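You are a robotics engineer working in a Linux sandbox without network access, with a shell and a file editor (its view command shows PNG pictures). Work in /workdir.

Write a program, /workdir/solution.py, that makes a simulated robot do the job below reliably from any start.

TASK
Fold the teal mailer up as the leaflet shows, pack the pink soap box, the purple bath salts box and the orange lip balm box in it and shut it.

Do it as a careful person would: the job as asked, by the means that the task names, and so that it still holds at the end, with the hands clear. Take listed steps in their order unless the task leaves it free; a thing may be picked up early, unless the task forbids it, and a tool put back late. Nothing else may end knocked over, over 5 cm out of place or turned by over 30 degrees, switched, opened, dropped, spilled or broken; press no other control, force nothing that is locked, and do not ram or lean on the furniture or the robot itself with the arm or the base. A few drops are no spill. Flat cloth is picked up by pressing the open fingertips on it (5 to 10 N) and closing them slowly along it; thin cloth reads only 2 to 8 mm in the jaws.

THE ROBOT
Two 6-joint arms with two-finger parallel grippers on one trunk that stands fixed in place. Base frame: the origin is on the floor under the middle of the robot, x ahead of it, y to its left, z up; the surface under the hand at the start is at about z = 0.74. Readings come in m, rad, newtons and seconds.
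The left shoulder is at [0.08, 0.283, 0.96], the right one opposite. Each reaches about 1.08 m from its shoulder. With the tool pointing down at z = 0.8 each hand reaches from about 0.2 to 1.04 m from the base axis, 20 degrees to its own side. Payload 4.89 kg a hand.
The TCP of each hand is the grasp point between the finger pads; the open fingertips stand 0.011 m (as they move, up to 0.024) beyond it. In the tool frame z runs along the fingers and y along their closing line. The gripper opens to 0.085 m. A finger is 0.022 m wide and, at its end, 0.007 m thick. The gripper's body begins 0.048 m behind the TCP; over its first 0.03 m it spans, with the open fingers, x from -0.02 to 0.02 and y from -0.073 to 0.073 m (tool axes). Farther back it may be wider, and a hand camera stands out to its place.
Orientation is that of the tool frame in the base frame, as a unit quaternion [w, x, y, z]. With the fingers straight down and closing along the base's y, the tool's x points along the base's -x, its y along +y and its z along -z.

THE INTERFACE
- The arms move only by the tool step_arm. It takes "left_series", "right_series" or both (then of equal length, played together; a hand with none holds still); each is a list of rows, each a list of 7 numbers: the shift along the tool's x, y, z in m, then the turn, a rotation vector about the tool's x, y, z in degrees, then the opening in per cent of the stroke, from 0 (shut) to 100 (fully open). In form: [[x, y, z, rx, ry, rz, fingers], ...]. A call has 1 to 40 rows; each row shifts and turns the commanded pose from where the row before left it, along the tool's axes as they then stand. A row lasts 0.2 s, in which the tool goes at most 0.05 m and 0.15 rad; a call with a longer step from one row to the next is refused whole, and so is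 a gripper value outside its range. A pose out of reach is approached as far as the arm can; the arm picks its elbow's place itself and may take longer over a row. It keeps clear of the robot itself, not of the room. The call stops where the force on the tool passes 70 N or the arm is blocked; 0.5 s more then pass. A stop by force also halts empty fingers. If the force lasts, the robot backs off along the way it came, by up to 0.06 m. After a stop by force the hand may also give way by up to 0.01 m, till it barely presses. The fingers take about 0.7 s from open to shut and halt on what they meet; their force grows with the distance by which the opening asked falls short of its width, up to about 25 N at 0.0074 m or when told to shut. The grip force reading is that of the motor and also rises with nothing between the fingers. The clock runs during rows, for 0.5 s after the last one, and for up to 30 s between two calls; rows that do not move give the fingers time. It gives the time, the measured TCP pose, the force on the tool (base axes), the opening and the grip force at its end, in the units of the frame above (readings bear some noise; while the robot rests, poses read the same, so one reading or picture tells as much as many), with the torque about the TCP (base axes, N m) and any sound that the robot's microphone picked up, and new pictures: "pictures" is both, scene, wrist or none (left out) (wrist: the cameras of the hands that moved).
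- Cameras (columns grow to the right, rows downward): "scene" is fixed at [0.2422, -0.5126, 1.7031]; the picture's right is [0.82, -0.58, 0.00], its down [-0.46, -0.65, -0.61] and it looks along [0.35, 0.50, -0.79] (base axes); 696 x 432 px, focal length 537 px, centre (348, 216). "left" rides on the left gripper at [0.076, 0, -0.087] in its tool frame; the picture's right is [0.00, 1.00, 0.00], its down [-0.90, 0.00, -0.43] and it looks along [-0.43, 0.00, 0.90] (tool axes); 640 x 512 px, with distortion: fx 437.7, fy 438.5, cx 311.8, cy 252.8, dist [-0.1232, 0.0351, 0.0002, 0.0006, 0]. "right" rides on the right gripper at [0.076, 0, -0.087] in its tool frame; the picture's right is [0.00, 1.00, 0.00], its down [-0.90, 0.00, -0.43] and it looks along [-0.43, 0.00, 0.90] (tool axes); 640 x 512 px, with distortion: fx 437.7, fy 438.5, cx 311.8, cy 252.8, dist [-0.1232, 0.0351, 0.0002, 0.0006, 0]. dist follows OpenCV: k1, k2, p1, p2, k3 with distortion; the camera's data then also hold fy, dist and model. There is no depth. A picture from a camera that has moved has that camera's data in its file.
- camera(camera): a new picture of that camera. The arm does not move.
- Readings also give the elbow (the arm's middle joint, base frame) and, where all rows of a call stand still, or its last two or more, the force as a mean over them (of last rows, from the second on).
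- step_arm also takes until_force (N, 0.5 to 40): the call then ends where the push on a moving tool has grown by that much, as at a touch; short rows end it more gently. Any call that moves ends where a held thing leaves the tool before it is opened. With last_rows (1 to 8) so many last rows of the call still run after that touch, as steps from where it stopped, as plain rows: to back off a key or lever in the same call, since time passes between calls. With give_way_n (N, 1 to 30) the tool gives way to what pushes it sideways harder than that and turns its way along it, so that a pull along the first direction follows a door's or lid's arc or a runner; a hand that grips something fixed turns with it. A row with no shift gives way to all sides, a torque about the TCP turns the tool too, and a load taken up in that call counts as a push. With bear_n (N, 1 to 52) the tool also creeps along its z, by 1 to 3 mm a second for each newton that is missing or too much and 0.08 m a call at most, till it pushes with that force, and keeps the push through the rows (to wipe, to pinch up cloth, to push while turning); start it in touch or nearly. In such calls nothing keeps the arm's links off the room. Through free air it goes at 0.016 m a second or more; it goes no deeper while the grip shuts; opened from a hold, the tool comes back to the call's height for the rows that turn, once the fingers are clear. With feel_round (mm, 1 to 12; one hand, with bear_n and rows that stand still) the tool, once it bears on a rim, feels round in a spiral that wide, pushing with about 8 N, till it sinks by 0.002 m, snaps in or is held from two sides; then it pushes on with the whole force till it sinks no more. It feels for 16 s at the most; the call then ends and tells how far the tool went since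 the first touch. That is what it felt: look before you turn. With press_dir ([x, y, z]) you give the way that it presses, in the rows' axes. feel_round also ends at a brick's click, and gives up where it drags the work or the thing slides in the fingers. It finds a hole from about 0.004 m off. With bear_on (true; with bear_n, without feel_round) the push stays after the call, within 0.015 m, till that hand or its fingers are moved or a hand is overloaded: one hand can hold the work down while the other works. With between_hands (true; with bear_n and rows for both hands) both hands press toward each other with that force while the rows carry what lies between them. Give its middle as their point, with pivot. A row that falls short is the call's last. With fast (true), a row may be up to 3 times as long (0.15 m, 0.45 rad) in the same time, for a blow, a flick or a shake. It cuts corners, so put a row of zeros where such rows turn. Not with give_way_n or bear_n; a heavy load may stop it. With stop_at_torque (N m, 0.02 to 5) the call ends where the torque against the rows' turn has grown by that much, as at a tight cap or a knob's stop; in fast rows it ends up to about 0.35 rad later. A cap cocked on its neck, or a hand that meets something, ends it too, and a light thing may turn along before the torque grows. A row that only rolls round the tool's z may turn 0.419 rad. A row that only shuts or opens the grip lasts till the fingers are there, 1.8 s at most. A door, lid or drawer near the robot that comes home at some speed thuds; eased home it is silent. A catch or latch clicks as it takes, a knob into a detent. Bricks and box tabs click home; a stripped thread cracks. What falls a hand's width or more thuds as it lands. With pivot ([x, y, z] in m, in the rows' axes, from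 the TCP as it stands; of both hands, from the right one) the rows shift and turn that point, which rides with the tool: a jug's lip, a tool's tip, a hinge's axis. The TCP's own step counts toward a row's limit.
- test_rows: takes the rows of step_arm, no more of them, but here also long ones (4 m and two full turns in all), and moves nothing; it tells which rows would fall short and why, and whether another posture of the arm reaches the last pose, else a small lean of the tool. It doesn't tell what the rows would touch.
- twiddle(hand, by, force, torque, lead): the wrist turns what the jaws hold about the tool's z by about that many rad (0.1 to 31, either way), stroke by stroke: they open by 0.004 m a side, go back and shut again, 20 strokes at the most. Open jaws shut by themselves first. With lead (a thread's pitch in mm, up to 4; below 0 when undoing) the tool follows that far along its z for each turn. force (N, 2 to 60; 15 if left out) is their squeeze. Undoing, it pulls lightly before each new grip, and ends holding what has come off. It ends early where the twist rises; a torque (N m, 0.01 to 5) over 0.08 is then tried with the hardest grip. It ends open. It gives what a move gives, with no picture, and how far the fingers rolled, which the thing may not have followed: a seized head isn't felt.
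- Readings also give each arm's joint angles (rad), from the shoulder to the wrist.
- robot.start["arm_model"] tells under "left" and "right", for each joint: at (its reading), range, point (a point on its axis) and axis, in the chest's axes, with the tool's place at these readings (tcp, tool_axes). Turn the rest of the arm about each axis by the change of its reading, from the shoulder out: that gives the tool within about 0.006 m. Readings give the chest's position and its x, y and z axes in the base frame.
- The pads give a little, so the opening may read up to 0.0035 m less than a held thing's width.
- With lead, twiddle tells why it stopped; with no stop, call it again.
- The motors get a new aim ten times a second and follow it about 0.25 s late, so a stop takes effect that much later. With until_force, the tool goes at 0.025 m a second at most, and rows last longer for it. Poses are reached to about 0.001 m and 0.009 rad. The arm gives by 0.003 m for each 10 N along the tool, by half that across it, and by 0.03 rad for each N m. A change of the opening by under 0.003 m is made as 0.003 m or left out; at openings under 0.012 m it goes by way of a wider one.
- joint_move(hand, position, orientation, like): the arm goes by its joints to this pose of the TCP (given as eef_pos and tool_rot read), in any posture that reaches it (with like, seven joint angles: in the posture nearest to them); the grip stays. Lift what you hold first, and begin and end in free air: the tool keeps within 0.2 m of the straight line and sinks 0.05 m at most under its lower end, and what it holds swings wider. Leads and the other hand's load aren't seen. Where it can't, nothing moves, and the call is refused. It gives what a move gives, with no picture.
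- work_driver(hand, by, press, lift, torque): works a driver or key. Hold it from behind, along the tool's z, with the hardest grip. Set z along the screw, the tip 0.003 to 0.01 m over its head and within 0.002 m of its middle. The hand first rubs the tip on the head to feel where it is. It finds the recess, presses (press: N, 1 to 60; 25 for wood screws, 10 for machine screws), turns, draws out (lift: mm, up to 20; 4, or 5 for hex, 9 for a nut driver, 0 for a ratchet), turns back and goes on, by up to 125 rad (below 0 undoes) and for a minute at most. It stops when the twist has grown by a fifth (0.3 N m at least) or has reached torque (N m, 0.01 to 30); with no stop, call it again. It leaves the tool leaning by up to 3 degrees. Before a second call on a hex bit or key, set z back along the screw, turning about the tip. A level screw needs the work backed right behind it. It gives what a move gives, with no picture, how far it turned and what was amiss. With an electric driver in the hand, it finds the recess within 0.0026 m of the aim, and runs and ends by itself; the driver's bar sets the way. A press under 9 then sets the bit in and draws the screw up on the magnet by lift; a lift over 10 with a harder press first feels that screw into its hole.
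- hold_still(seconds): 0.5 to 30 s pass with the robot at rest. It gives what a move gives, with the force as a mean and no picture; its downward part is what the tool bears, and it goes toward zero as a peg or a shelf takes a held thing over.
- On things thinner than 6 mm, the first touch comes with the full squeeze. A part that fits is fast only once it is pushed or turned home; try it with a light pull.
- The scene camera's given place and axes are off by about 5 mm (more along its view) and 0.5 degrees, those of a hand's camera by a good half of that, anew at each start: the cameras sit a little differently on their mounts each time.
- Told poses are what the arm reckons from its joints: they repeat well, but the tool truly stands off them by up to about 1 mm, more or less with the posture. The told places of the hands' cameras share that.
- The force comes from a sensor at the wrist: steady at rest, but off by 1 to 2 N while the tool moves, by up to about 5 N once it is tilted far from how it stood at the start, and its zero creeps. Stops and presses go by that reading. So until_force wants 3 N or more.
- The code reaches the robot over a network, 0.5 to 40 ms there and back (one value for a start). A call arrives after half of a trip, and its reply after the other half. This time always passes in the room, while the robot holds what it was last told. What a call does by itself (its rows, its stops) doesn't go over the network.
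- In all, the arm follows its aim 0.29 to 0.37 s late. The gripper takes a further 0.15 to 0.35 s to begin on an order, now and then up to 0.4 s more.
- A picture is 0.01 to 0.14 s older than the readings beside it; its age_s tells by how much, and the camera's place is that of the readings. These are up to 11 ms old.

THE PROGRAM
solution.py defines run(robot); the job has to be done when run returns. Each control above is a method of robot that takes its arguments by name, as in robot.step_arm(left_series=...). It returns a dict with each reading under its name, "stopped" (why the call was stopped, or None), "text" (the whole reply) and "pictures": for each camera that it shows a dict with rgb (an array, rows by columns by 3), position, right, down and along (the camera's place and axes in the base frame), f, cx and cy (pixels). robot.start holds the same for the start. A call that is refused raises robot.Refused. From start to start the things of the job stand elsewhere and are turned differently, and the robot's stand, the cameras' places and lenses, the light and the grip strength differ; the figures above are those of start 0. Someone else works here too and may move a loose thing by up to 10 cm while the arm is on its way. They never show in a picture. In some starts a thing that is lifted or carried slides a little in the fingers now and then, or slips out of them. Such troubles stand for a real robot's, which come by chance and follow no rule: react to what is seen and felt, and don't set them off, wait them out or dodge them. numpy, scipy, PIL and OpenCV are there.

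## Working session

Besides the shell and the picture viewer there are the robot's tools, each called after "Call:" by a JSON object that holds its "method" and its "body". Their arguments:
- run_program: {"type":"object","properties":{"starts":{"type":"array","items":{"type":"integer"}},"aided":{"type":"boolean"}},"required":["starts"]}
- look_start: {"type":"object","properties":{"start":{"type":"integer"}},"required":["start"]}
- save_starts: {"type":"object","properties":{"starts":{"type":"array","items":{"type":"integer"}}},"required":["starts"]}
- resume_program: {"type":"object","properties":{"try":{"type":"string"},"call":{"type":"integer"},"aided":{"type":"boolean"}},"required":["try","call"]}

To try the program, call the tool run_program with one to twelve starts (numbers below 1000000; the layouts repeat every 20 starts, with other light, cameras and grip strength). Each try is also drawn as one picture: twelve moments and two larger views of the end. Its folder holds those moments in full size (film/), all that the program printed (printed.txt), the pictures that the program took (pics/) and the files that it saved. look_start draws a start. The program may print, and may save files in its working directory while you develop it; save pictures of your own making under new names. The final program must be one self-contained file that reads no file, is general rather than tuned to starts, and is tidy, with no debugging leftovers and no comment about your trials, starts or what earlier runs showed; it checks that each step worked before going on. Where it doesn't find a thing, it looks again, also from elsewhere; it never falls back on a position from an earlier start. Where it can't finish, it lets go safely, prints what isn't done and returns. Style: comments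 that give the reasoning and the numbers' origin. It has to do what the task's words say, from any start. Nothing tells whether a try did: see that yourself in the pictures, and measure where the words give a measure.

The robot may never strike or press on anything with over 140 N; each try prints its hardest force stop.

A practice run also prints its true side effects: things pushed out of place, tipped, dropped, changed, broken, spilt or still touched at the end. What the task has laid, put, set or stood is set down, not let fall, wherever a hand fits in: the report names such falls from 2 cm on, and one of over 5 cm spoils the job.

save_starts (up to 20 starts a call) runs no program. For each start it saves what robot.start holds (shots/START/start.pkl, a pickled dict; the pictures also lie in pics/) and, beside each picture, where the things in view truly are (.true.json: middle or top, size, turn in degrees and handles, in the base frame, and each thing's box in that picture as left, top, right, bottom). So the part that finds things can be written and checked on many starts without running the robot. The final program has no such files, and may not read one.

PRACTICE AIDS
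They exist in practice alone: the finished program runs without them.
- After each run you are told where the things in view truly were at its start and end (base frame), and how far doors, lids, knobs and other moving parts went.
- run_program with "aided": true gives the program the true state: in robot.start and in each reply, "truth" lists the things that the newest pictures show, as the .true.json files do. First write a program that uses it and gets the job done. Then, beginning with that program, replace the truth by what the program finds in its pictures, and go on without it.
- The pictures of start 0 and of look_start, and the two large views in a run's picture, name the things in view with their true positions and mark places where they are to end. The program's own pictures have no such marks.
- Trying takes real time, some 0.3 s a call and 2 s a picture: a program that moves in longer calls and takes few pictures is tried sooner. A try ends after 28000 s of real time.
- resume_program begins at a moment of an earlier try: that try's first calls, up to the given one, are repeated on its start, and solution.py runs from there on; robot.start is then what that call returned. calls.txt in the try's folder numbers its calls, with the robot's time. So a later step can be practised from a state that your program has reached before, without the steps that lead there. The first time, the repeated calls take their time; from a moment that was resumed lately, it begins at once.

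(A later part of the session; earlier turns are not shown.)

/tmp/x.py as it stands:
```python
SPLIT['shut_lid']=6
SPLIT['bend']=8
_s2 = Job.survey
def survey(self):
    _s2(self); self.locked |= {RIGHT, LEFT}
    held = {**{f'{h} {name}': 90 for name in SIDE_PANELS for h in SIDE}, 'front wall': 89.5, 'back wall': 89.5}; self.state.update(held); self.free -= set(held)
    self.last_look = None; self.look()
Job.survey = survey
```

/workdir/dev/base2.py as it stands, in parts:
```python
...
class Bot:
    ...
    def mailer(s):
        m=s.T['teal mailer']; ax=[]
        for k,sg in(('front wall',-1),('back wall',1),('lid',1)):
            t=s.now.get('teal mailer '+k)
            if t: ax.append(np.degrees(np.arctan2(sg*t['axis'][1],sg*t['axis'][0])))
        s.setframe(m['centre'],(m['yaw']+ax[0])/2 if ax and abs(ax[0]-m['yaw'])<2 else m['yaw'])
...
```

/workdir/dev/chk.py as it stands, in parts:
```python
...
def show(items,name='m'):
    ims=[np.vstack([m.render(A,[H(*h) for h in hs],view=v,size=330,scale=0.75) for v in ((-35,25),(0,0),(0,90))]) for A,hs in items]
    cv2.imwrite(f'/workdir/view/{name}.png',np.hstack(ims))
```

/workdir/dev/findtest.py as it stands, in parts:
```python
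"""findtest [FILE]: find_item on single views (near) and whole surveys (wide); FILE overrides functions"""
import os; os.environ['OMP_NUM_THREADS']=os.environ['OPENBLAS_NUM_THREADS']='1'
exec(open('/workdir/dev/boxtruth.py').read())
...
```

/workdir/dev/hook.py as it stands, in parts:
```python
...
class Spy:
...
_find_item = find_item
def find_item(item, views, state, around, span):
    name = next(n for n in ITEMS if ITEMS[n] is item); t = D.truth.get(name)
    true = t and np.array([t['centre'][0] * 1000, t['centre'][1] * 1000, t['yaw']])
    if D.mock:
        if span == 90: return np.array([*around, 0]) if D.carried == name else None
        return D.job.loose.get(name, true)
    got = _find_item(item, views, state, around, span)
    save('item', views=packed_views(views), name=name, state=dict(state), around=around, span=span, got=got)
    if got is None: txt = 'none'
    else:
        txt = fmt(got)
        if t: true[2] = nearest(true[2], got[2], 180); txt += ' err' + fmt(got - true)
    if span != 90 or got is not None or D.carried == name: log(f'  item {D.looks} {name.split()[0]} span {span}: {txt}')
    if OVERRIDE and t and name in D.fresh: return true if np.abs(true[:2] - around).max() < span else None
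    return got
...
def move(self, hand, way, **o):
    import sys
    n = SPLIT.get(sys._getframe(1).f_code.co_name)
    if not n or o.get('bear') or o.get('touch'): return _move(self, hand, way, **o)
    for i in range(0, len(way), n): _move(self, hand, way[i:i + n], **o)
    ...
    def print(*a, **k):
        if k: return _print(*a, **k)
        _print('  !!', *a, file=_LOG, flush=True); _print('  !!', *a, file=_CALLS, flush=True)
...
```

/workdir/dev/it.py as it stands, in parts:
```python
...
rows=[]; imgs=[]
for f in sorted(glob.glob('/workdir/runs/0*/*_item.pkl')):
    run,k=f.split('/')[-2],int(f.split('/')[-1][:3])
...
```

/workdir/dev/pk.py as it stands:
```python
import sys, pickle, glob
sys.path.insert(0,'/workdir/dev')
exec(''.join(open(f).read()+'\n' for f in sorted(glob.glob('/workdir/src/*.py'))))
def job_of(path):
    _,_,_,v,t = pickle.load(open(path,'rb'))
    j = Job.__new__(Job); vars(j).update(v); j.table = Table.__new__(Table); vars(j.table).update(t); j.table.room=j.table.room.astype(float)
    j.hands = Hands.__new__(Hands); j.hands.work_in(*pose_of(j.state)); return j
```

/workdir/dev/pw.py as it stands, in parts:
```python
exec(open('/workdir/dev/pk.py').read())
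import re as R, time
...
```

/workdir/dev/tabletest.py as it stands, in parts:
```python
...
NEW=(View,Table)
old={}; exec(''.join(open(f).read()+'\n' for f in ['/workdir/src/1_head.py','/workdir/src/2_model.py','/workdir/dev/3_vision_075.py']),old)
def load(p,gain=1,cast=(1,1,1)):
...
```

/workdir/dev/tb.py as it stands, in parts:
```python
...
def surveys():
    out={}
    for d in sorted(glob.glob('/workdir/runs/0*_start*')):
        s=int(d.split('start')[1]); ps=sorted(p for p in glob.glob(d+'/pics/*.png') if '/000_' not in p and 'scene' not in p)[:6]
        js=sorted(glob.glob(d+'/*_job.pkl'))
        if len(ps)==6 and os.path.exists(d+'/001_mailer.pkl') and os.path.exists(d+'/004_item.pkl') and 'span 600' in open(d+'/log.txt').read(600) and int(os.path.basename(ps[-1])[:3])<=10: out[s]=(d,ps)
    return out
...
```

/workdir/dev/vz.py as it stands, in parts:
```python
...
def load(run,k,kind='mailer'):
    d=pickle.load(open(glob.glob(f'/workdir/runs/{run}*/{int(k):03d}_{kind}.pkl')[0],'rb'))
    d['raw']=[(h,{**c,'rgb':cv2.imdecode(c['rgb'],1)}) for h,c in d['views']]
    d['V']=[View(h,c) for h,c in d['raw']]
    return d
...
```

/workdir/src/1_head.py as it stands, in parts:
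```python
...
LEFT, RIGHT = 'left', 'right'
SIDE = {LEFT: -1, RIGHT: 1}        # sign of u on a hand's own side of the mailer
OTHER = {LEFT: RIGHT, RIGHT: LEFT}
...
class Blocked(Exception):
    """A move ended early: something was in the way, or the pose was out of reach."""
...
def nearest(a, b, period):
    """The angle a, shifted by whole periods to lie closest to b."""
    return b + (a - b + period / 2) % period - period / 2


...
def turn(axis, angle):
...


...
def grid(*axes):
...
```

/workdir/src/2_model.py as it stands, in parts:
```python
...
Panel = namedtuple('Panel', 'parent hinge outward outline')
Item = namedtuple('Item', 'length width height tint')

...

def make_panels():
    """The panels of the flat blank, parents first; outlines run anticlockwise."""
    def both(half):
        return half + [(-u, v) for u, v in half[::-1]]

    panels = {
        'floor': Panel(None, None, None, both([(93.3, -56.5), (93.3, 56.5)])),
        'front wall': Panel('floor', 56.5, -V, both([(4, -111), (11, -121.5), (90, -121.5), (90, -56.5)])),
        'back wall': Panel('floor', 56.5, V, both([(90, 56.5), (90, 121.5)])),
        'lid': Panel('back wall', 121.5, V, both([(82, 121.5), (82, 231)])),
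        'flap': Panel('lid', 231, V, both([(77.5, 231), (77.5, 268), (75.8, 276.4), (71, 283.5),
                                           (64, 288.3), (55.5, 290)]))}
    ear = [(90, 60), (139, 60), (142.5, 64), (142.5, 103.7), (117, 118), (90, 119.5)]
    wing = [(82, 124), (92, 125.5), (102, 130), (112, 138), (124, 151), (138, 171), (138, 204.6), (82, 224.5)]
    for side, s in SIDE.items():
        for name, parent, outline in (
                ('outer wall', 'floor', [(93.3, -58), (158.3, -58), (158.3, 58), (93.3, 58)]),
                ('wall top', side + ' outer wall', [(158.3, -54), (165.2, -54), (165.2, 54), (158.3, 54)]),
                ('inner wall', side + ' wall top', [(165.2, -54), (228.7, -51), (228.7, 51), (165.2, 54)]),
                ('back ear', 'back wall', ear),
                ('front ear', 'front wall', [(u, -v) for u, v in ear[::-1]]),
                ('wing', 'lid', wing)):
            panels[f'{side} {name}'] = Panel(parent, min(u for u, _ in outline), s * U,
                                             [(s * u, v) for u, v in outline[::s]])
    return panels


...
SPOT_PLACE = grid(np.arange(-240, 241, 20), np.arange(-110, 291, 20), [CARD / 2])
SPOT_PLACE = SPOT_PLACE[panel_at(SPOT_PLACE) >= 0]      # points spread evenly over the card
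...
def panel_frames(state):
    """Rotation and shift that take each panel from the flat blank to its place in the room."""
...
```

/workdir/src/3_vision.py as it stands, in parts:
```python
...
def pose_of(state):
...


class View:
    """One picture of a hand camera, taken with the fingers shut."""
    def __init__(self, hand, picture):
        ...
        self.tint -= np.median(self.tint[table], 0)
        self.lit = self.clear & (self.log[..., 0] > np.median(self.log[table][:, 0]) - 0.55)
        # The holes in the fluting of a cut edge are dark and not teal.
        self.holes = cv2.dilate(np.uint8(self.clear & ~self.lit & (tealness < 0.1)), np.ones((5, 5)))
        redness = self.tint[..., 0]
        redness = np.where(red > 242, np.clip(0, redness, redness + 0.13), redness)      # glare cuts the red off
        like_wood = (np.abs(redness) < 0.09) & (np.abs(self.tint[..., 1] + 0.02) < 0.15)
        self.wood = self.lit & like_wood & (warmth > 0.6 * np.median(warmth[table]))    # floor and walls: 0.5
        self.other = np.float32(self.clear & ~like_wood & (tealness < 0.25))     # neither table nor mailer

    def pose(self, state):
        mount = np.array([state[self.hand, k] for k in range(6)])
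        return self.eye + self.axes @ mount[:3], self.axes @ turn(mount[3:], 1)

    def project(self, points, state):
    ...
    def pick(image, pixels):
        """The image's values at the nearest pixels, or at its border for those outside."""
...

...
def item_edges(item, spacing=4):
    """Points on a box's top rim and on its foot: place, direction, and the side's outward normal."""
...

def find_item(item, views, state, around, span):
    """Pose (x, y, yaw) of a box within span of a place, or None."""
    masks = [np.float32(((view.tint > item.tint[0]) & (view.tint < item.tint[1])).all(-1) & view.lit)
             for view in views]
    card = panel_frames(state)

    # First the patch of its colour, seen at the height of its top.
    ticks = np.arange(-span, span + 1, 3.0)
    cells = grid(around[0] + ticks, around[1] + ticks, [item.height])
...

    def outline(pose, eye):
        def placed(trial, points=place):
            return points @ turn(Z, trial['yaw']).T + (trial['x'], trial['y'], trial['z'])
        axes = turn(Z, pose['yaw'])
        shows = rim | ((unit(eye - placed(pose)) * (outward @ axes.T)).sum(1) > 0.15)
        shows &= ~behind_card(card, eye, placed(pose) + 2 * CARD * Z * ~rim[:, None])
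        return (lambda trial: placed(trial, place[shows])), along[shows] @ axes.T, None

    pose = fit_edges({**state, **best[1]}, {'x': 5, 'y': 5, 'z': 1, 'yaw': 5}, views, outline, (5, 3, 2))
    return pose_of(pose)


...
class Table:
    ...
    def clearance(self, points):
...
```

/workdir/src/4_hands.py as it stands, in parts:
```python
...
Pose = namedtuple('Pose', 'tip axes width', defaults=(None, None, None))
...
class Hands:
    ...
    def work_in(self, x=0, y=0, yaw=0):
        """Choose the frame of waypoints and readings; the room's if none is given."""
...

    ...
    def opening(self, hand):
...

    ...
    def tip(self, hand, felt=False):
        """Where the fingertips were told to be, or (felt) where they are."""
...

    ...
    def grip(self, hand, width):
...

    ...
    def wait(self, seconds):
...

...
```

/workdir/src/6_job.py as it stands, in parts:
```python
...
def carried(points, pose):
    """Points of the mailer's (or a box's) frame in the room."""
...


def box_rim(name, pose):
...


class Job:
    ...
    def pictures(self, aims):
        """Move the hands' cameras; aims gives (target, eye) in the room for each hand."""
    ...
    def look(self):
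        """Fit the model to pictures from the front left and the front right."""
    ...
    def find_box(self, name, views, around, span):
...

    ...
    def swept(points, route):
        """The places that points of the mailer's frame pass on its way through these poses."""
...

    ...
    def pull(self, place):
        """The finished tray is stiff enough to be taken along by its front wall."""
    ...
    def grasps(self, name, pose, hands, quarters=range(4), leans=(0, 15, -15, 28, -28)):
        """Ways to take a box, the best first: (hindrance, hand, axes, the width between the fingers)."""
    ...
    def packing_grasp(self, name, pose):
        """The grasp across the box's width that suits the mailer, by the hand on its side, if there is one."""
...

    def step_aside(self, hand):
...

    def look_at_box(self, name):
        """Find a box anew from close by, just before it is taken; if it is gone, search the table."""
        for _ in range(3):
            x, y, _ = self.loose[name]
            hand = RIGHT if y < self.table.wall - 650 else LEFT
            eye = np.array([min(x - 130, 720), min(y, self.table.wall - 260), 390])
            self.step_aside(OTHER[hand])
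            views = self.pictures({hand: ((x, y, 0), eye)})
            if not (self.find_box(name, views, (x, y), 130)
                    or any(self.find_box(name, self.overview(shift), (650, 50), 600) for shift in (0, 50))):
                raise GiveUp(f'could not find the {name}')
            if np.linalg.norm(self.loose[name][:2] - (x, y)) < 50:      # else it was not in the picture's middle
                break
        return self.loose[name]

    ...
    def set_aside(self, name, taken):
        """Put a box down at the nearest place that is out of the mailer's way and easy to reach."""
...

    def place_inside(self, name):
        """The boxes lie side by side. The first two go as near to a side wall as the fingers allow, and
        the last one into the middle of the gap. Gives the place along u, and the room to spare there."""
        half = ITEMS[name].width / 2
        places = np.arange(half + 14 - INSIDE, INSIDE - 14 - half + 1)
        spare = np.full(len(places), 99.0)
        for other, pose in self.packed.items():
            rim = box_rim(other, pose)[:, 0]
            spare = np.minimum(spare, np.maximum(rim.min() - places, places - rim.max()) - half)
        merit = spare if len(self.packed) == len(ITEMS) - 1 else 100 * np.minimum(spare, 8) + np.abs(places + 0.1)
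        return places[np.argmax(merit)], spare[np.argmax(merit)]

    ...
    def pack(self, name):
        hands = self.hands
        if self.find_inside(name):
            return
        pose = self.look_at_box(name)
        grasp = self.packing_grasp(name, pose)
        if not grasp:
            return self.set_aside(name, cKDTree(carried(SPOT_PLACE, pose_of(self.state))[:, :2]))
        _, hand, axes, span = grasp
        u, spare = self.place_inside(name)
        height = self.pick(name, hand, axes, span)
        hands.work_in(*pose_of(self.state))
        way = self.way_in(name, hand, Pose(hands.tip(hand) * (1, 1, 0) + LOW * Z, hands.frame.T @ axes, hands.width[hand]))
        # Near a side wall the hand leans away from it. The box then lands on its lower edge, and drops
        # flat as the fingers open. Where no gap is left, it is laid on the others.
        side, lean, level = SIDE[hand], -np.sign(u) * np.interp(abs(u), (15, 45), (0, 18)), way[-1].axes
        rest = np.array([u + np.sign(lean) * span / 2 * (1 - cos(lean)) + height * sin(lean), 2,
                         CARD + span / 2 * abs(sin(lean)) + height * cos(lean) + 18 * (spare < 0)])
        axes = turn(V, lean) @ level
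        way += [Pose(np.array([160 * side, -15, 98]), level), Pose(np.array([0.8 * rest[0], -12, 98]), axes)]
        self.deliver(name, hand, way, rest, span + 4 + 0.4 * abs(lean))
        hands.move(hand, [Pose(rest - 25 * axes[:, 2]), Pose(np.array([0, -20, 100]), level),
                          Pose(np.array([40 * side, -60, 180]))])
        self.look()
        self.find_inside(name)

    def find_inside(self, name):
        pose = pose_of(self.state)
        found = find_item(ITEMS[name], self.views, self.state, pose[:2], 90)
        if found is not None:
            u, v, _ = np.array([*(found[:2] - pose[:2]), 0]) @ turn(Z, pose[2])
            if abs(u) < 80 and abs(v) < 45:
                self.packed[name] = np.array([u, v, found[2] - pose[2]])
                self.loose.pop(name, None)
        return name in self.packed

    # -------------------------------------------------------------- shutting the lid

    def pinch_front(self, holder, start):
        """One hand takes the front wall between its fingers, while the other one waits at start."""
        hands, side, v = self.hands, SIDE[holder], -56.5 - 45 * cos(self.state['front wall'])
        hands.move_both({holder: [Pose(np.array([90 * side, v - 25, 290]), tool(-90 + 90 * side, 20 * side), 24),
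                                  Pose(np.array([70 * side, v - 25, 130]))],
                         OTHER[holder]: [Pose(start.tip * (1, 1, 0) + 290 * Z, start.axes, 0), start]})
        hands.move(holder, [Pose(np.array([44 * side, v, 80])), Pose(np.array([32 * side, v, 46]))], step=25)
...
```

```bash
cd /workdir; cp src/3_vision.py dev/3_vision_079.py; cp src/2_model.py dev/2_model_079.py; cat > /tmp/e.py <<'E'
def edit(p):
    global s,P
    P=p; s=open(p).read()
def rep(a,b):
    global s
    assert s.count(a)==1,a
    s=s.replace(a,b); open(P,'w').write(s)
def between(a,b,new):
    global s
    i=s.index(a); j=s.index(b,i); s=s[:i]+new+s[j:]; open(P,'w').write(s)
E
cp /tmp/e.py dev/edit.py; cat > /tmp/e.py <<'E'
exec(open('/workdir/dev/edit.py').read())
edit('/workdir/src/2_model.py')
between("Item = namedtuple","\n\n\ndef make_panels",'''Item = namedtuple('Item', 'length width height tints')

# tints: ranges of [log(red/green), log(blue/green)] on a box, less the wood's. Where glare cuts the
# red off, pink pales and orange looks like wood; the lip balm's yellow stripe and brown sides still show.
ITEMS = {'purple bath salts box': Item(70, 46, 18, [((-0.15, 0.42), (0.07, 0.75))]),
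         'orange lip balm box': Item(66, 30, 18, [((0.13, -0.65), (0.36, 0.06)), ((-0.2, -1.2), (0, -0.2)),
                                                  ((0, -2.5), (1, -0.4))]),
         'pink soap box': Item(70, 46, 20, [((0.07, 0.25), (0.55, 0.5)), ((-0.05, 0.31), (0.07, 0.41))])}''')
edit('/workdir/src/3_vision.py')
rep("""        self.other = np.float32(self.clear & ~like_wood & (tealness < 0.25))     # neither table nor mailer
""","""        # Neither table nor mailer. Pale print may have the wood's tint, but is brighter than the wood round it.
        light, share = (cv2.blur(np.float32(self.wood) * value, (61, 61)) for value in (self.log[..., 1], 1))
        pale = self.wood & (self.log[..., 1] * share > light + 0.08 * share)
        self.other = np.float32(pale | self.clear & ~like_wood & (tealness < 0.25))
""")
rep("""    def pose(self, state):
""","""    def coloured_like(self, item):
        return np.float32(self.lit & np.any([((self.tint > low) & (self.tint < high)).all(-1) for low, high in item.tints], 0))

    def pose(self, state):
""")
between("def find_item(","    def outline(pose, eye):",'''def fit_box(item, views, state, middle):
    """The best pose of a box within 22 mm of a place, and its score: about 2 for a box, 1 in glare.
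    It has to have edges all round and its colours on top. The print has edges too, so table or card
    has to lie all round the box, with the sides that show, and nowhere on it."""
    place, _, outward = item_edges(item, 6)
    rim, foot, across = place[::2], place[1::2], 2 * outward[1::2]
    top = grid(*(np.linspace(-0.44, 0.44, 6) * size for size in item[:2]), [item.height])
    shifts = middle + grid(np.arange(-22, 23, 2.0), np.arange(-22, 23, 2.0), [0])
    seen = [view.pick(view.clear, view.project(middle + 1.5 * top, state)).mean() for view in views]
    masks = {view: view.coloured_like(item) for view, share in zip(views, seen) if share >= 0.9 * max(seen)}

    def score(view, axes):
        def values(image, points):
            return view.pick(image, view.project(shifts[:, None] + points @ axes.T, state))

        def edge(points):
            jump = np.linalg.norm(values(view.log, points + across) - values(view.log, points - across), axis=-1)
            return jump / (jump + 0.25) * values(view.clear, points)

        border = np.where((across @ axes.T @ (view.eye - middle) > 0)[:, None], foot, rim)
        good = (edge(rim), edge(border), values(masks[view], top), values(view.other, top),
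                values(view.other, border - 1.5 * across))
        return sum(part.mean(1) for part in good) / 2 - values(view.other, border + 2 * across).mean(1)

    scores = np.array([np.mean([score(view, turn(Z, yaw)) for view in masks], 0) for yaw in range(0, 180, 5)])
    step, index = np.unravel_index(np.argmax(scores), scores.shape)
    return scores.max(), dict(zip('xyz', shifts[index]), yaw=5 * step)


def find_item(item, views, state, around, span):
    """Pose (x, y, yaw) of a box within span of a place, or None."""
    # First the patches of its colours, and not of another box's, seen at the height of its top.
    ticks = np.arange(-span, span + 1, 3.0)
    cells = grid(around[0] + ticks, around[1] + ticks, [item.height])
    pixels = [view.project(cells, state) for view in views]
    cover = sum((1 if other is item else -1) * np.max([view.pick(view.coloured_like(other), where)
                                                       for view, where in zip(views, pixels)], 0) for other in ITEMS.values())
    cover = cv2.GaussianBlur(cover.reshape(len(ticks), -1), (0, 0), 3.5).ravel()
    fits = []
    while len(fits) < 3 and cover.max() > 0.1:
        middle = cells[np.argmax(cover)] * (1, 1, 0)
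        cover[np.linalg.norm(cells - middle, axis=1) < 60] = 0
        fits.append(fit_box(item, views, state, middle))
    score, best = max(fits, key=lambda fit: fit[0], default=(0, None))
    if score < 0.8:
        return None

    # Then the edges that are in sight, to a fraction of a pixel.
    place, along, outward = item_edges(item)
    rim, card = ~outward.any(1), panel_frames(state)

''')
rep("{**state, **best[1]}, {'x': 5","{**state, **best}, {'x': 5")
E
python3 /tmp/e.py; cat dev/vz.py | head -20; cat > dev/inside.py <<'E'
import os; os.environ['OMP_NUM_THREADS']=os.environ['OPENBLAS_NUM_THREADS']='1'
exec(open('/workdir/dev/pk.py').read())
import multiprocessing as mp, hashlib
cv2.setNumThreads(0)
GAIN=float(sys.argv[2]) if len(sys.argv)>2 else 1
SC=[]; _fb=fit_box
def fit_box(*a):
    r=_fb(*a); SC.append(r[0]); return r
cases={}
for f in sorted(glob.glob('/workdir/runs/0*/*_item.pkl')):
    if f.split('/')[-2]<sys.argv[1]: continue
    d=pickle.load(open(f,'rb'))
    if d['span']==90 and d['truth']: cases.setdefault(hashlib.md5(d['views'][0][1]['rgb'].tobytes()).hexdigest(),f)
def one(f):
    d=pickle.load(open(f,'rb')); V=[View(h,{**p,'rgb':np.uint8(np.clip(cv2.imdecode(p['rgb'],1)*GAIN,0,255))}) for h,p in d['views']]; out=[]
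    for n in ITEMS:
        t=d['truth'].get(n)
        if not t: continue
        true=np.array([t['centre'][0]*1000,t['centre'][1]*1000,t['yaw']]); ins=np.abs(true[:2]-d['around']).max()<85
        SC.clear(); g=find_item(ITEMS[n],V,d['state'],d['around'],90); e=(np.nan,np.nan) if g is None else (np.hypot(*(g-true)[:2]),abs(nearest(g[2]-true[2],0,180)))
        out.append((f[14:].replace('_item.pkl','').replace('start',''),n,ins,max(SC,default=0),*e))
    return out
with mp.Pool(2) as P: R=sum(P.map(one,list(cases.values())),[])
for n in ITEMS:
    a=[r for r in R if r[1]==n and r[2]]; b=[r for r in R if r[1]==n and not r[2]]
    print(n[:6],'inside',len(a),'score',np.percentile([r[3] for r in a],[0,5,50]).round(2),'err',np.nanpercentile([r[4:] for r in a],[50,90],axis=0).round(1).tolist(),'| not inside',len(b),'scores',[(r[0],round(float(r[3]),2)) for r in sorted(b,key=lambda r:-r[3])[:3]])
    print('    ',[(r[0],*np.round(r[3:],1).tolist()) for r in a if not (r[4]<6 and r[5]<6)][:8])
E
python3 dev/inside.py 050;python3 dev/inside.py 050 1.25
```

```text
import glob,pickle,time,sys
exec('\n'.join(open(f).read() for f in sorted(glob.glob('/workdir/src/*.py'))))
np.set_printoptions(precision=1,suppress=True,linewidth=200)
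SHORT = {n: {'front wall': 'F', 'back wall': 'B', 'lid': 'lid', 'flap': 'flap'}.get(n) or n[0].upper() + {'outer wall': 'o', 'wall top': 't', 'inner wall': 'i', 'back ear': 'Be', 'front ear': 'Fe', 'wing': 'w'}[n.split(' ', 1)[1]] for n in HINGES}
TNAME = {n: 'teal mailer ' + n.replace('flap', 'tuck flap').replace(' wing', ' lid wing') for n in HINGES}
def load(run,k,kind='mailer'):
    d=pickle.load(open(glob.glob(f'/workdir/runs/{run}*/{int(k):03d}_{kind}.pkl')[0],'rb'))
    d['raw']=[(h,{**c,'rgb':cv2.imdecode(c['rgb'],1)}) for h,c in d['views']]
    d['V']=[View(h,c) for h,c in d['raw']]
    return d
def is_locked(state, side): return state[side + ' outer wall'] > 80 and state[side + ' wall top'] + state[side + ' inner wall'] > 166
def overlay(d,i,state,col=(255,0,0),img=None):
    v=d['V'][i]; img=d['raw'][i][1]['rgb'].copy() if img is None else img
    place,along,_=mailer_outline(state,v.pose(state)[0])
    for p in v.project(place(state),state): cv2.circle(img,tuple(int(round(x)) for x in p),1,col,-1) if 0 else img.__setitem__((int(np.clip(round(p[1]),0,511)),int(np.clip(round(p[0]),0,639))),col)
    return img
def sheet(imgs,n,path='/workdir/view/t.png'):
    while len(imgs)%n: imgs.append(0*imgs[0])
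    cv2.imwrite(path,np.vstack([np.hstack(imgs[i:i+n]) for i in range(0,len(imgs),n)])[...,::-1])
purple inside 92 score [1.6  1.67 1.88] err [[1.3, 0.3], [2.8, 0.9]] | not inside 31 scores [('060_3/019', 0.0), ('061_10/025', 0.0), ('061_10/028', 0.0)]
     []
orange inside 57 score [1.52 1.8  2.05] err [[1.3, 0.3], [2.2, 1.0]] | not inside 66 scores [('060_3/019', 0.0), ('060_3/022', 0.0), ('060_3/024', 0.0)]
     []
pink s inside 21 score [1.5  1.68 1.78] err [[1.1, 0.5], [2.9, 0.8]] | not inside 102 scores [('060_3/019', 0.0), ('060_3/022', 0.0), ('060_3/024', 0.0)]
     [('061_10/040', 1.5, 6.7, 2.1)]
purple inside 92 score [1.43 1.66 1.88] err [[1.4, 0.3], [3.2, 1.2]] | not inside 31 scores [('060_3/019', 0.0), ('061_10/025', 0.0), ('061_10/028', 0.0)]
     []
orange inside 57 score [1.43 1.74 1.97] err [[1.3, 0.4], [2.6, 1.1]] | not inside 66 scores [('069_34/025', 0.92), ('069_33/026', 0.75), ('069_30/026', 0.72)]
     []
pink s inside 21 score [1.5  1.62 1.79] err [[1.2, 0.6], [2.0, 0.8]] | not inside 102 scores [('060_3/019', 0.0), ('060_3/022', 0.0), ('060_3/024', 0.0)]
     [('061_10/040', 1.5, 6.7, 1.9)]
```

```bash
cd /workdir; ls runs/079_start187; sed -n '696,712p' src/6_job.py; sed -n '768,790p' src/6_job.py; grep -n "def looking_at" -A12 src/*.py | cut -d- -f3-; grep -n "def press" -A22 src/4_hands.py | cut -d- -f2-;  grep -n "def hold" -A18 src/4_hands.py | cut -d- -f2-; grep -n "SPOT_PLACE\b" src/2_model.py; grep -n "^def folded" -A6 src/2_model.py
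```

```text
calls.txt
film
film.png
pics
printed.txt
solution.py
    def pinch_front(self, holder, start):
        """One hand takes the front wall between its fingers, while the other one waits at start."""
        hands, side, v = self.hands, SIDE[holder], -56.5 - 45 * cos(self.state['front wall'])
        hands.move_both({holder: [Pose(np.array([90 * side, v - 25, 290]), tool(-90 + 90 * side, 20 * side), 24),
                                  Pose(np.array([70 * side, v - 25, 130]))],
                         OTHER[holder]: [Pose(start.tip * (1, 1, 0) + 290 * Z, start.axes, 0), start]})
        hands.move(holder, [Pose(np.array([44 * side, v, 80])), Pose(np.array([32 * side, v, 46]))], step=25)
        hands.grip(holder, 0)

    def release_front(self, holder):
        """Leave toward the robot, or the fingers' linkage would brush a wing."""
        self.hands.grip(holder, 24)
        tip, side = self.hands.tip(holder), SIDE[holder]
        self.hands.move(holder, [Pose(tip + (10 * side, 0, 30)), Pose(tip + (20 * side, -35, 60))])

    def fold_wing(self, hand):
        """A wing under 82 degrees would land on the side wall; up to 95 does no harm."""
        hands.move(LEFT, [Pose(hands.tip(LEFT) + 30 * Z)], step=8)
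        hands.move(RIGHT, hands.rising(RIGHT, 90))
        hands.wait(4)               # a lid that is going to creep open has time to show it


def run(robot):
    job, left_to_do = Job(robot), []
    try:
        job.survey()
        left_to_do = job.stages()
        while left_to_do:
            job.work_through(left_to_do[0])
            left_to_do.pop(0)
        print('The mailer is folded, packed and shut.')
    except (GiveUp, robot.Refused) as why:
        job.withdraw()
        undone = [step.name for stage in left_to_do for step in stage if not step.done()]
        print(f'Stopped: {why}. Not done: {", ".join(undone) or "the whole job"}.')
src/4_hands.py:32:def looking_at(target, eye):
    """The shut hand with its camera at eye. The part of the picture that the fingers leave free has
    its middle 17 degrees off the tool's axis; the target is put there."""
    back = np.subtract(eye, target)
    axes = leaning(bearing(back), 90 - bearing((np.hypot(*back[:2]), back[2])) - 17)
    return Pose(eye + axes @ (-76, 0, 87 + tip_length(0)), axes, 0)


class Hands:
    """Turns waypoints into the rows of step_arm, and keeps track of what the arms were told."""

    def __init__(self, robot):
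        self.robot, self.reading = robot, robot.start
Z, stay=True):
        self.move(hand, [Pose()] * rows, bear=(force, direction), stay=stay)

    def wait(self, seconds):
        self.call(self.robot.hold_still, seconds=seconds)

    def hold(self, hand, place, axes, width, force=35, brace=0):
        """Press the fingertips on the card at place, and keep them there. The arm's give also pushes
        them sideways, which would make the card creep: that push is taken out, or set to brace (N, along v)."""
        tip = place + (width / 2 * abs(axes[2, 1]) + 11 * abs(axes[2, 0])) * Z    # the lowest corner touches
        self.move(hand, [Pose(tip + 32 * Z - 8 * V * (width == 0), axes, width)])
        if self.move(hand, [Pose(tip + 4 * Z)], step=5, touch=15):
            raise Blocked('the holding hand met something above its place')
        self.press(hand, force)
        for _ in range(2):
            aside = self.force(hand) * (1, 1, 0) + brace * V
            if np.linalg.norm(aside) < 2.5:
                break
            self.move(hand, [Pose(self.tip(hand) + aside / 4), Pose(), Pose()], bear=(force, -Z), stay=True)

    def rising(self, hand, height):
        """Waypoints that first take all load off the fingertips and then go straight up."""
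        tip = self.tip(hand, felt=True)
188:    def hold(self, hand, place, axes, width, force=35, brace=0):
        """Press the fingertips on the card at place, and keep them there. The arm's give also pushes
        them sideways, which would make the card creep: that push is taken out, or set to brace (N, along v)."""
        tip = place + (width / 2 * abs(axes[2, 1]) + 11 * abs(axes[2, 0])) * Z    # the lowest corner touches
        self.move(hand, [Pose(tip + 32 * Z - 8 * V * (width == 0), axes, width)])
        if self.move(hand, [Pose(tip + 4 * Z)], step=5, touch=15):
            raise Blocked('the holding hand met something above its place')
        self.press(hand, force)
        for _ in range(2):
            aside = self.force(hand) * (1, 1, 0) + brace * V
            if np.linalg.norm(aside) < 2.5:
                break
            self.move(hand, [Pose(self.tip(hand) + aside / 4), Pose(), Pose()], bear=(force, -Z), stay=True)

    def rising(self, hand, height):
        """Waypoints that first take all load off the fingertips and then go straight up."""
        tip = self.tip(hand, felt=True)
        return [Pose(tip + Z), Pose(tip + 5 * Z), Pose(tip + max(height - tip[2], 5) * Z)]

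75:SPOT_PLACE = grid(np.arange(-240, 241, 20), np.arange(-110, 291, 20), [CARD / 2])
76:SPOT_PLACE = SPOT_PLACE[panel_at(SPOT_PLACE) >= 0]      # points spread evenly over the card
77:SPOT_PANEL = panel_at(SPOT_PLACE)
93:def folded(frames, panels, flat):
94-    """Places in the room of points of the flat blank."""
95-    return np.einsum('nij,nj->ni', frames[0][panels], flat) + frames[1][panels]
96-
97-
98-def behind_card(frames, eye, points, own=-1):
99-    """Which points a panel (other than their own) hides from the eye."""
```

```bash
cd /workdir; cp src/6_job.py dev/6_job_079.py; cat > /tmp/e.py <<'E'
exec(open('/workdir/dev/edit.py').read())
edit('/workdir/src/3_vision.py')
rep('''def find_item(item, views, state, around, span):
    """Pose (x, y, yaw) of a box within span of a place, or None."""''','''def find_item(item, views, state, around, span, least=0.8):
    """Pose (x, y, yaw) of a box within span of a place, or None if nothing there has the least score."""''')
rep("    if score < 0.8:","    if score < least:")
edit('/workdir/src/6_job.py')
between("    def look_at_box(","            if not (self.find_box(name, views, (x, y), 130)",'''    def look_at_box(self, name):
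        """Find a box anew from close by, just before it is taken; if it is gone, search the table.
        Of two views from different sides, one is clear of glare and of the upright lid."""
        for _ in range(3):
            x, y, _ = self.loose[name]
            hand = RIGHT if y < self.table.wall - 650 else LEFT
            self.step_aside(OTHER[hand])
            views = []
            for eye in ((min(x - 130, 720), y), (min(x - 50, 640), y + 55 * np.sign(y - self.state['y']))):
                views += self.pictures({hand: ((x, y, 0), np.array([eye[0], min(eye[1], self.table.wall - 260), 390]))})
''')
rep('''        if self.find_inside(name):
            return
        pose = self.look_at_box(name)
        grasp = self.packing_grasp(name, pose)
        if not grasp:
            return self.set_aside(name, cKDTree(carried(SPOT_PLACE, pose_of(self.state))[:, :2]))
''','''        if self.find_inside(name) or self.note_inside(name, self.look_at_box(name)):
            return
        pose, mailer = self.loose[name], pose_of(self.state)
        grasp = self.packing_grasp(name, pose)
        if not grasp:
            if np.hypot(*(pose - mailer)[:2]) < 240 and self.grasps(name, pose, list(SIDE))[0][0] > 5:
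                self.make_room(name)
            return self.set_aside(name, cKDTree(carried(SPOT_PLACE, mailer)[:, :2]))
''')
rep('''    def place_inside(self, name):''','''    def make_room(self, name):
        """A box has come to lie too near the tray to be taken. Move the tray to its left or right, whichever
        way is free, until the wing (130 mm from the middle) is clear of the hand (96 mm round the box)."""
        start, tray = pose_of(self.state), grid(np.linspace(-93, 93, 7), np.linspace(-58, 58, 5), [0])
        rims = np.vstack([box_rim(other, pose)[:, :2] for other, pose in self.loose.items()])

        def cost(place):
            passed = self.swept(tray, [start, place])[len(tray):]
            return abs(place[1] - start[1]) - 50 * min(10, cdist(passed, rims).min() - 20, self.table.clearance(passed).min())

        self.hands.work_in(*start)
        self.pull(min((np.array([start[0], self.loose[name][1] + by, start[2]]) for by in (250, -250)), key=cost))
        self.look()

    def place_inside(self, name):''')
between("    def find_inside(","    # -------------------------------------------------------------- shutting",'''    def find_inside(self, name):
        """On the dark card a box scores 1.4 and more even in glare, a cut edge of the card up to 0.9."""
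        found = find_item(ITEMS[name], self.views, self.state, pose_of(self.state)[:2], 90, least=1.2)
        return found is not None and self.note_inside(name, found)

    def note_inside(self, name, found):
        """Count a box as packed if this pose of it lies within the walls."""
        pose = pose_of(self.state)
        u, v, _ = np.array([*(found[:2] - pose[:2]), 0]) @ turn(Z, pose[2])
        if abs(u) < 80 and abs(v) < 45:
            self.packed[name] = np.array([u, v, found[2] - pose[2]])
            self.loose.pop(name, None)
        return name in self.packed

''')
edit('/workdir/dev/hook.py')
rep("def find_item(item, views, state, around, span):","def find_item(item, views, state, around, span, **o):")
rep("got = _find_item(item, views, state, around, span)","got = _find_item(item, views, state, around, span, **o)")
E
python3 /tmp/e.py; dev/mk; (time dev/mockall) 2>&1 | tail -30 | cut -c1-200
```

```text
0   ARMS 72 fold the back wall up  0.009
1   ARMS 60 fold the back wall up  0.009
2   ARMS 60 fold the back wall up  0.009
3   ARMS 72 fold the back wall up  0.009
4   ARMS 62 fold the back wall up  0.008
5   ARMS 60 fold the back wall up  0.009
6   ARMS 68 fold the back wall up  0.012
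7   ARMS 60 fold the back wall up  0.009
8   ARMS 60 fold the back wall up  0.009
9   ARMS 68 fold the back wall up  0.012
10   ARMS 73 fold the back wall up  0.009
11   ARMS 81 fold the back wall up  0.012
12   ARMS 60 fold the back wall up  0.009
13   ARMS 72 fold the back wall up  0.009
14   ARMS 68 fold the back wall up  0.005
15   ARMS 60 fold the back wall up  0.009
16   ARMS 68 fold the back wall up  0.005
17   ARMS 60 fold the back wall up  0.009
18   ARMS 68 fold the back wall up  0.005
19   ARMS 60 fold the back wall up  0.009
0:855s/16 1:807s/22 2:838s/21 3:858s/12 4:873s/7 5:861s/13 6:844s/31 7:823s/22 8:875s/11 9:882s/9 10:844s/21 11:921s/23 12:839s/27 13:886s/3 14:901s/30 15:880s/12 16:875s/33 17:861s/10 18:854s/20 19:8

real	2m59.130s
user	5m41.492s
sys	0m0.326s
```

```bash
cd /workdir; ls -d runs/069* | xargs -n1 basename | tr '\n' ' '; for s in 34 33 30; do grep -B2 -m1 "== pack" runs/069_start$s/log.txt | cut -c1-120; done; cat > dev/x_slip.py <<'E'

_deliver = Job.deliver
def deliver(self, name, hand, way, rest, opening):
    todo = SLIPS.get(name.split()[0])
    if not todo or way[-1].tip[2] < 90: return _deliver(self, name, hand, way, rest, opening)
    u = todo.pop(0); hands = self.hands; log(f'  DROP {name} at u {u}')
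    hands.move(hand, way[:-1] + [Pose(np.array([u * SIDE[hand], -15, 98]))], carrying=True)
    self.loose[name][:2] = (hands.origin + hands.frame @ hands.tip(hand))[:2]
    hands.grip(hand, hands.opening(hand) + 8); hands.wait(1)
    raise Blocked('simulated slip')
Job.deliver = deliver
E

```

```text
069_start22 069_start23 069_start24 069_start26 069_start30 069_start33 069_start34 069_start35 069_start36 069_start37 069_start38 069_start39     [271] 658s press_home: L(-88.9 10.8 27.4) F(-4.3 -4.5 33.8) w9.5 | M(1 1 0) Lt=81 Li=100 heard: click, click
  look 24 (resume 278) 6.9s (595.1 26.1 -83.4) err(1.1 0.1 -0.4) F=89 Lo=90 Li=179 LBe=90 LFe=90
== pack the purple bath salts box [280] 671s
    [270] 626s press_home: L(-90.1 11.6 25.1) F(-5.2 -3.6 32.2) w9.7 | M(1 1 -0) F=89 Lt=83 Li=97 heard: click, click
  look 25 (resume 277) 7.1s (440.9 39.4 -91.2) err(0.9 0.4 -0.2) B=89 Lo=90 Li=179 LBe=90 LFe=90
== pack the purple bath salts box [279] 639s
    [276] 647s press_home: L(-88.7 10.7 12.4) F(-3.0 -1.0 49.8) w9.7 | M(1 2 -0) F=89 Lt=88 Li=93 heard: click, click
  look 25 (resume 282) 6.2s (444.3 95.9 -87.7) err(0.3 -1.1 0.3) B=89 Lo=90 Li=180 LBe=90 LFe=90
== pack the purple bath salts box [284] 658s
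```

```bash
cd /workdir; (echo; echo "SLIPS={'purple':[125],'orange':[97],'pink':[108]}"; cat dev/x_slip.py) > /tmp/x.py; dev/mk resume=069_start34:24 extra=/tmp/x.py "stop=wing in"
```

```text
resume 069_start34 call 278
```

Call:
{"method": "resume_program", "body": {"try": "069_start34", "call": 278, "aided": true}}

```text
start 34: the program ran to its end; ended at 885 s after 101 calls; force stops 0; side effects: none; picture: runs/080_start34/film.png
truly, at the start (base frame, m): teal mailer middle [0.664, 0.241, 0.741], turned -94.0 degrees; pink soap box middle [0.861, 0.505, 0.75], turned 135.0 degrees; teal mailer inside top [0.668, 0.241, 0.743], turned -94.0 degrees; purple bath salts box middle [0.735, -0.048, 0.749], turned -83.0 degrees; orange lip balm box middle [0.953, -0.042, 0.749], turned 18.0 degrees; teal mailer left front ear middle [0.584, 0.362, 0.741], turned to -0.0 degrees (shut 90.0, open 0.0); teal mailer right inner wall middle [0.651, 0.045, 0.741], turned to 0.0 degrees (shut 90.0, open 0.0); teal mailer front wall middle [0.576, 0.247, 0.741], turned to 0.0 degrees (shut 90.0, open 0.0); teal mailer right wall top middle [0.654, 0.08, 0.741], turned to 0.0 degrees (shut 90.0, open 0.0); teal mailer right front ear middle [0.569, 0.132, 0.741], turned to -0.0 degrees (shut 90.0, open 0.0); teal mailer right outer wall middle [0.656, 0.116, 0.741], turned to -0.0 degrees (shut 90.0, open 0.0); teal mailer left outer wall middle [0.672, 0.367, 0.741], turned to -0.0 degrees (shut 90.0, open 0.0); teal mailer left wall top middle [0.675, 0.403, 0.741], turned to 0.0 degrees (shut 90.0, open 0.0); teal mailer left inner wall middle [0.677, 0.438, 0.741], turned to 0.0 degrees (shut 90.0, open 0.0); teal mailer right back ear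 middle [0.744, 0.121, 0.741], turned to 0.0 degrees (shut 90.0, open 0.0)
truly, at the end (base frame, m): teal mailer middle [0.665, 0.401, 0.741], turned -135.0 degrees; pink soap box middle [0.861, 0.505, 0.75], turned 135.0 degrees; teal mailer inside top [0.667, 0.398, 0.743], turned -135.0 degrees; purple bath salts box middle [0.57, -0.096, 0.749], turned 0.0 degrees; orange lip balm box middle [0.953, -0.042, 0.749], turned 18.0 degrees; teal mailer right lid wing middle [0.628, 0.287, 0.862], turned to -1.5 degrees (shut 90.0, open 0.0); teal mailer tuck flap middle [0.696, 0.369, 0.944], turned to 12.9 degrees (shut 90.0, open 0.0); teal mailer right wall top middle [0.6, 0.337, 0.807], turned to 88.6 degrees (shut 90.0, open 0.0); teal mailer lid middle [0.703, 0.362, 0.861], turned to 2.2 degrees (shut 90.0, open 0.0); teal mailer right outer wall middle [0.598, 0.335, 0.774], turned to 89.6 degrees (shut 90.0, open 0.0); teal mailer back wall middle [0.704, 0.361, 0.774], turned to 90.1 degrees (shut 90.0, open 0.0); teal mailer front wall middle [0.625, 0.441, 0.774], turned to 89.9 degrees (shut 90.0, open 0.0); teal mailer left lid wing middle [0.778, 0.436, 0.862], turned to -1.3 degrees (shut 90.0, open 0.0); teal mailer left wall top middle [0.729, 0.464, 0.806], turned to 93.2 degrees (shut 90.0, open 0.0); teal mailer left inner wall middle [0.726, 0.461, 0.774], turned to 86.1 degrees (shut 90.0, open 0.0); teal mailer left back ear middle [0.751, 0.442, 0.773], turned to 89.5 degrees (shut 90.0, open 0.0)
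truly, parts that move: teal mailer left front ear turns from 90 (shut) to 0 (open) degrees: -0 at the start, -5.7 to 145.9 on the way, 89.5 at the end; teal mailer right inner wall turns from 90 (shut) to 0 (open) degrees: 0 at the start, 0 to 123.7 on the way, 90.8 at the end; teal mailer front wall turns from 90 (shut) to 0 (open) degrees: 0 at the start, 0 to 137.6 on the way, 89.9 at the end; teal mailer right wall top turns from 90 (shut) to 0 (open) degrees: 0 at the start, -0.6 to 89.9 on the way, 88.6 at the end; teal mailer right front ear turns from 90 (shut) to 0 (open) degrees: -0 at the start, -5.7 to 145.5 on the way, 89.5 at the end; teal mailer right outer wall turns from 90 (shut) to 0 (open) degrees: -0 at the start, -0 to 95.8 on the way, 89.6 at the end; teal mailer left outer wall turns from 90 (shut) to 0 (open) degrees: -0 at the start, -0 to 90.4 on the way, 89.6 at the end; teal mailer left wall top turns from 90 (shut) to 0 (open) degrees: 0 at the start, 0 to 98.2 on the way, 93.2 at the end
```

```bash
cd /workdir; cut -c1-170 runs/080_start34/log.txt | head -60; grep -n "pull\|pinch_front\|release_front" runs/080_start34/moves.txt | cut -c1-190 | head -24
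```

```text
  look 1 (resume 279) 2.9s (595.1 26.1 -83.4) err(1.1 0.1 -0.4)
table front 490 wall 580 places [[635.0, 110.0, -90.0], [535.0, 160.0, -90.0], [590.0, 20.0, -90.0]]
== lock the left wall [281] 672s
  again 2 moved(0.7 -1.0 1.1) err(-0.2 0.0 -0.4)
  card_at 3 -0.55
  look 4 (resume 328) 7.6s (582.3 30.1 -88.5) err(0.3 0.1 -0.5)
== pack the purple bath salts box [330] 766s
  item 6 purple span 130: (770.0 -78.4 52.3) err(-1.0 0.6 -0.7)
  pick purple right span 46 cam 52 lean -12 at (770.0 -78.4 52.3)
    held w45.5 f7.5
  DROP purple bath salts box at u 125
    [341] 802s deliver: R(125.0 -14.7 98.0) F(0.1 -0.0 -0.5) w53.2 | M(0 -0 0) heard: thud
  !! pack the purple bath salts box: simulated slip
  look 7 (resume 344) 1.2s (583.2 30.2 -89.0) err(1.2 0.2 -1.0)
== pack the purple bath salts box [346] 808s
  item 9 purple span 130: (567.5 -95.7 0.2) err(-1.5 0.3 -0.8)
  look 10 (resume 359) 1.3s (583.7 153.6 -89.4) err(0.7 0.6 -0.4)
  item 11 purple span 130: (567.9 -95.9 -0.1) err(-1.1 0.1 -1.1)
  pick purple right span 46 cam 180 lean 0 at (567.9 -95.9 -0.1)
    held w45.5 f8.7
    [372] 874s carry: R(550.0 339.9 27.0) F(-0.5 0.8 0.9) w45.5 |  stopped in row 5 (right hand): the force on the tool changed by as much as 
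  !! pack the purple bath salts box: the box met something above its place
  look 12 (resume 377) LOST 1.0s (583.7 153.6 -89.4) err(-81.3 -247.4 45.8)
Traceback (most recent call last):
  File "solution.py", line 1925, in run
    try: _run(SPY)
         ~~~~^^^^^
  File "solution.py", line 1737, in run
    job.work_through(left_to_do[0])
    ~~~~~~~~~~~~~~~~^^^^^^^^^^^^^^^
  File "solution.py", line 1023, in work_through
    self.look()
    ~~~~~~~~~^^
  File "solution.py", line 1077, in look
    if not (self.find_mailer(self.views, 130, 45)
            ~~~~~~~~~~~~~~~~^^^^^^^^^^^^^^^^^^^^^
  File "solution.py", line 1830, in find_mailer
    if self.table: pickle.dump((D.stage, D.n, D.last_move, {k: v for k, v in vars(self).items() if k not in ('hands', 'views', 'table', 'last_look')}, {**vars(self.table)
                   ~~~~~~~~~~~^^^^^^^^^^^^^^^^^^^^^^^^^^^^^^^^^^^^^^^^^^^^^^^^^^^^^^^^^^^^^^^^^^^^^^^^^^^^^^^^^^^^^^^^^^^^^^^^^^^^^^^^^^^^^^^^^^^^^^^^^^^^^^^^^^^^^^^^^^^^
_pickle.PicklingError: Can't pickle <class '<run_path>.Pose'>: import of module '<run_path>' failed

end [379] 885s
79:[352] 823s pinch_front: L(-70.1 -82.1 130.5) F(-0.2 0.1 0.2) w23.4 R(201.2 -60.2 289.7) F(-0.5 0.4 -0.1) | M(0 -1 1) 
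80:[353] 825s pinch_front: L(-32.3 -56.8 46.0) F(-0.3 -0.2 -0.6) w23.4 | M(0 -1 1) 
81:[354] 827s pinch_front: L(-32.4 -56.7 46.0) F(-0.7 -0.2 -0.5) w2.8 | M(0 -0 0) 
83:[355] 831s pull: L(525.5 185.3 45.9) F(-0.3 -0.8 0.0) w2.8 |  
84:[356] 833s release_front: L(-32.0 -57.2 45.9) F(0.4 -0.1 0.0) w24.1 | M(1 -0 0) 
85:[357] 834s release_front: L(-51.8 -92.1 105.8) F(-0.5 0.3 -1.0) w24.1 | M(1 -0 0) 
```

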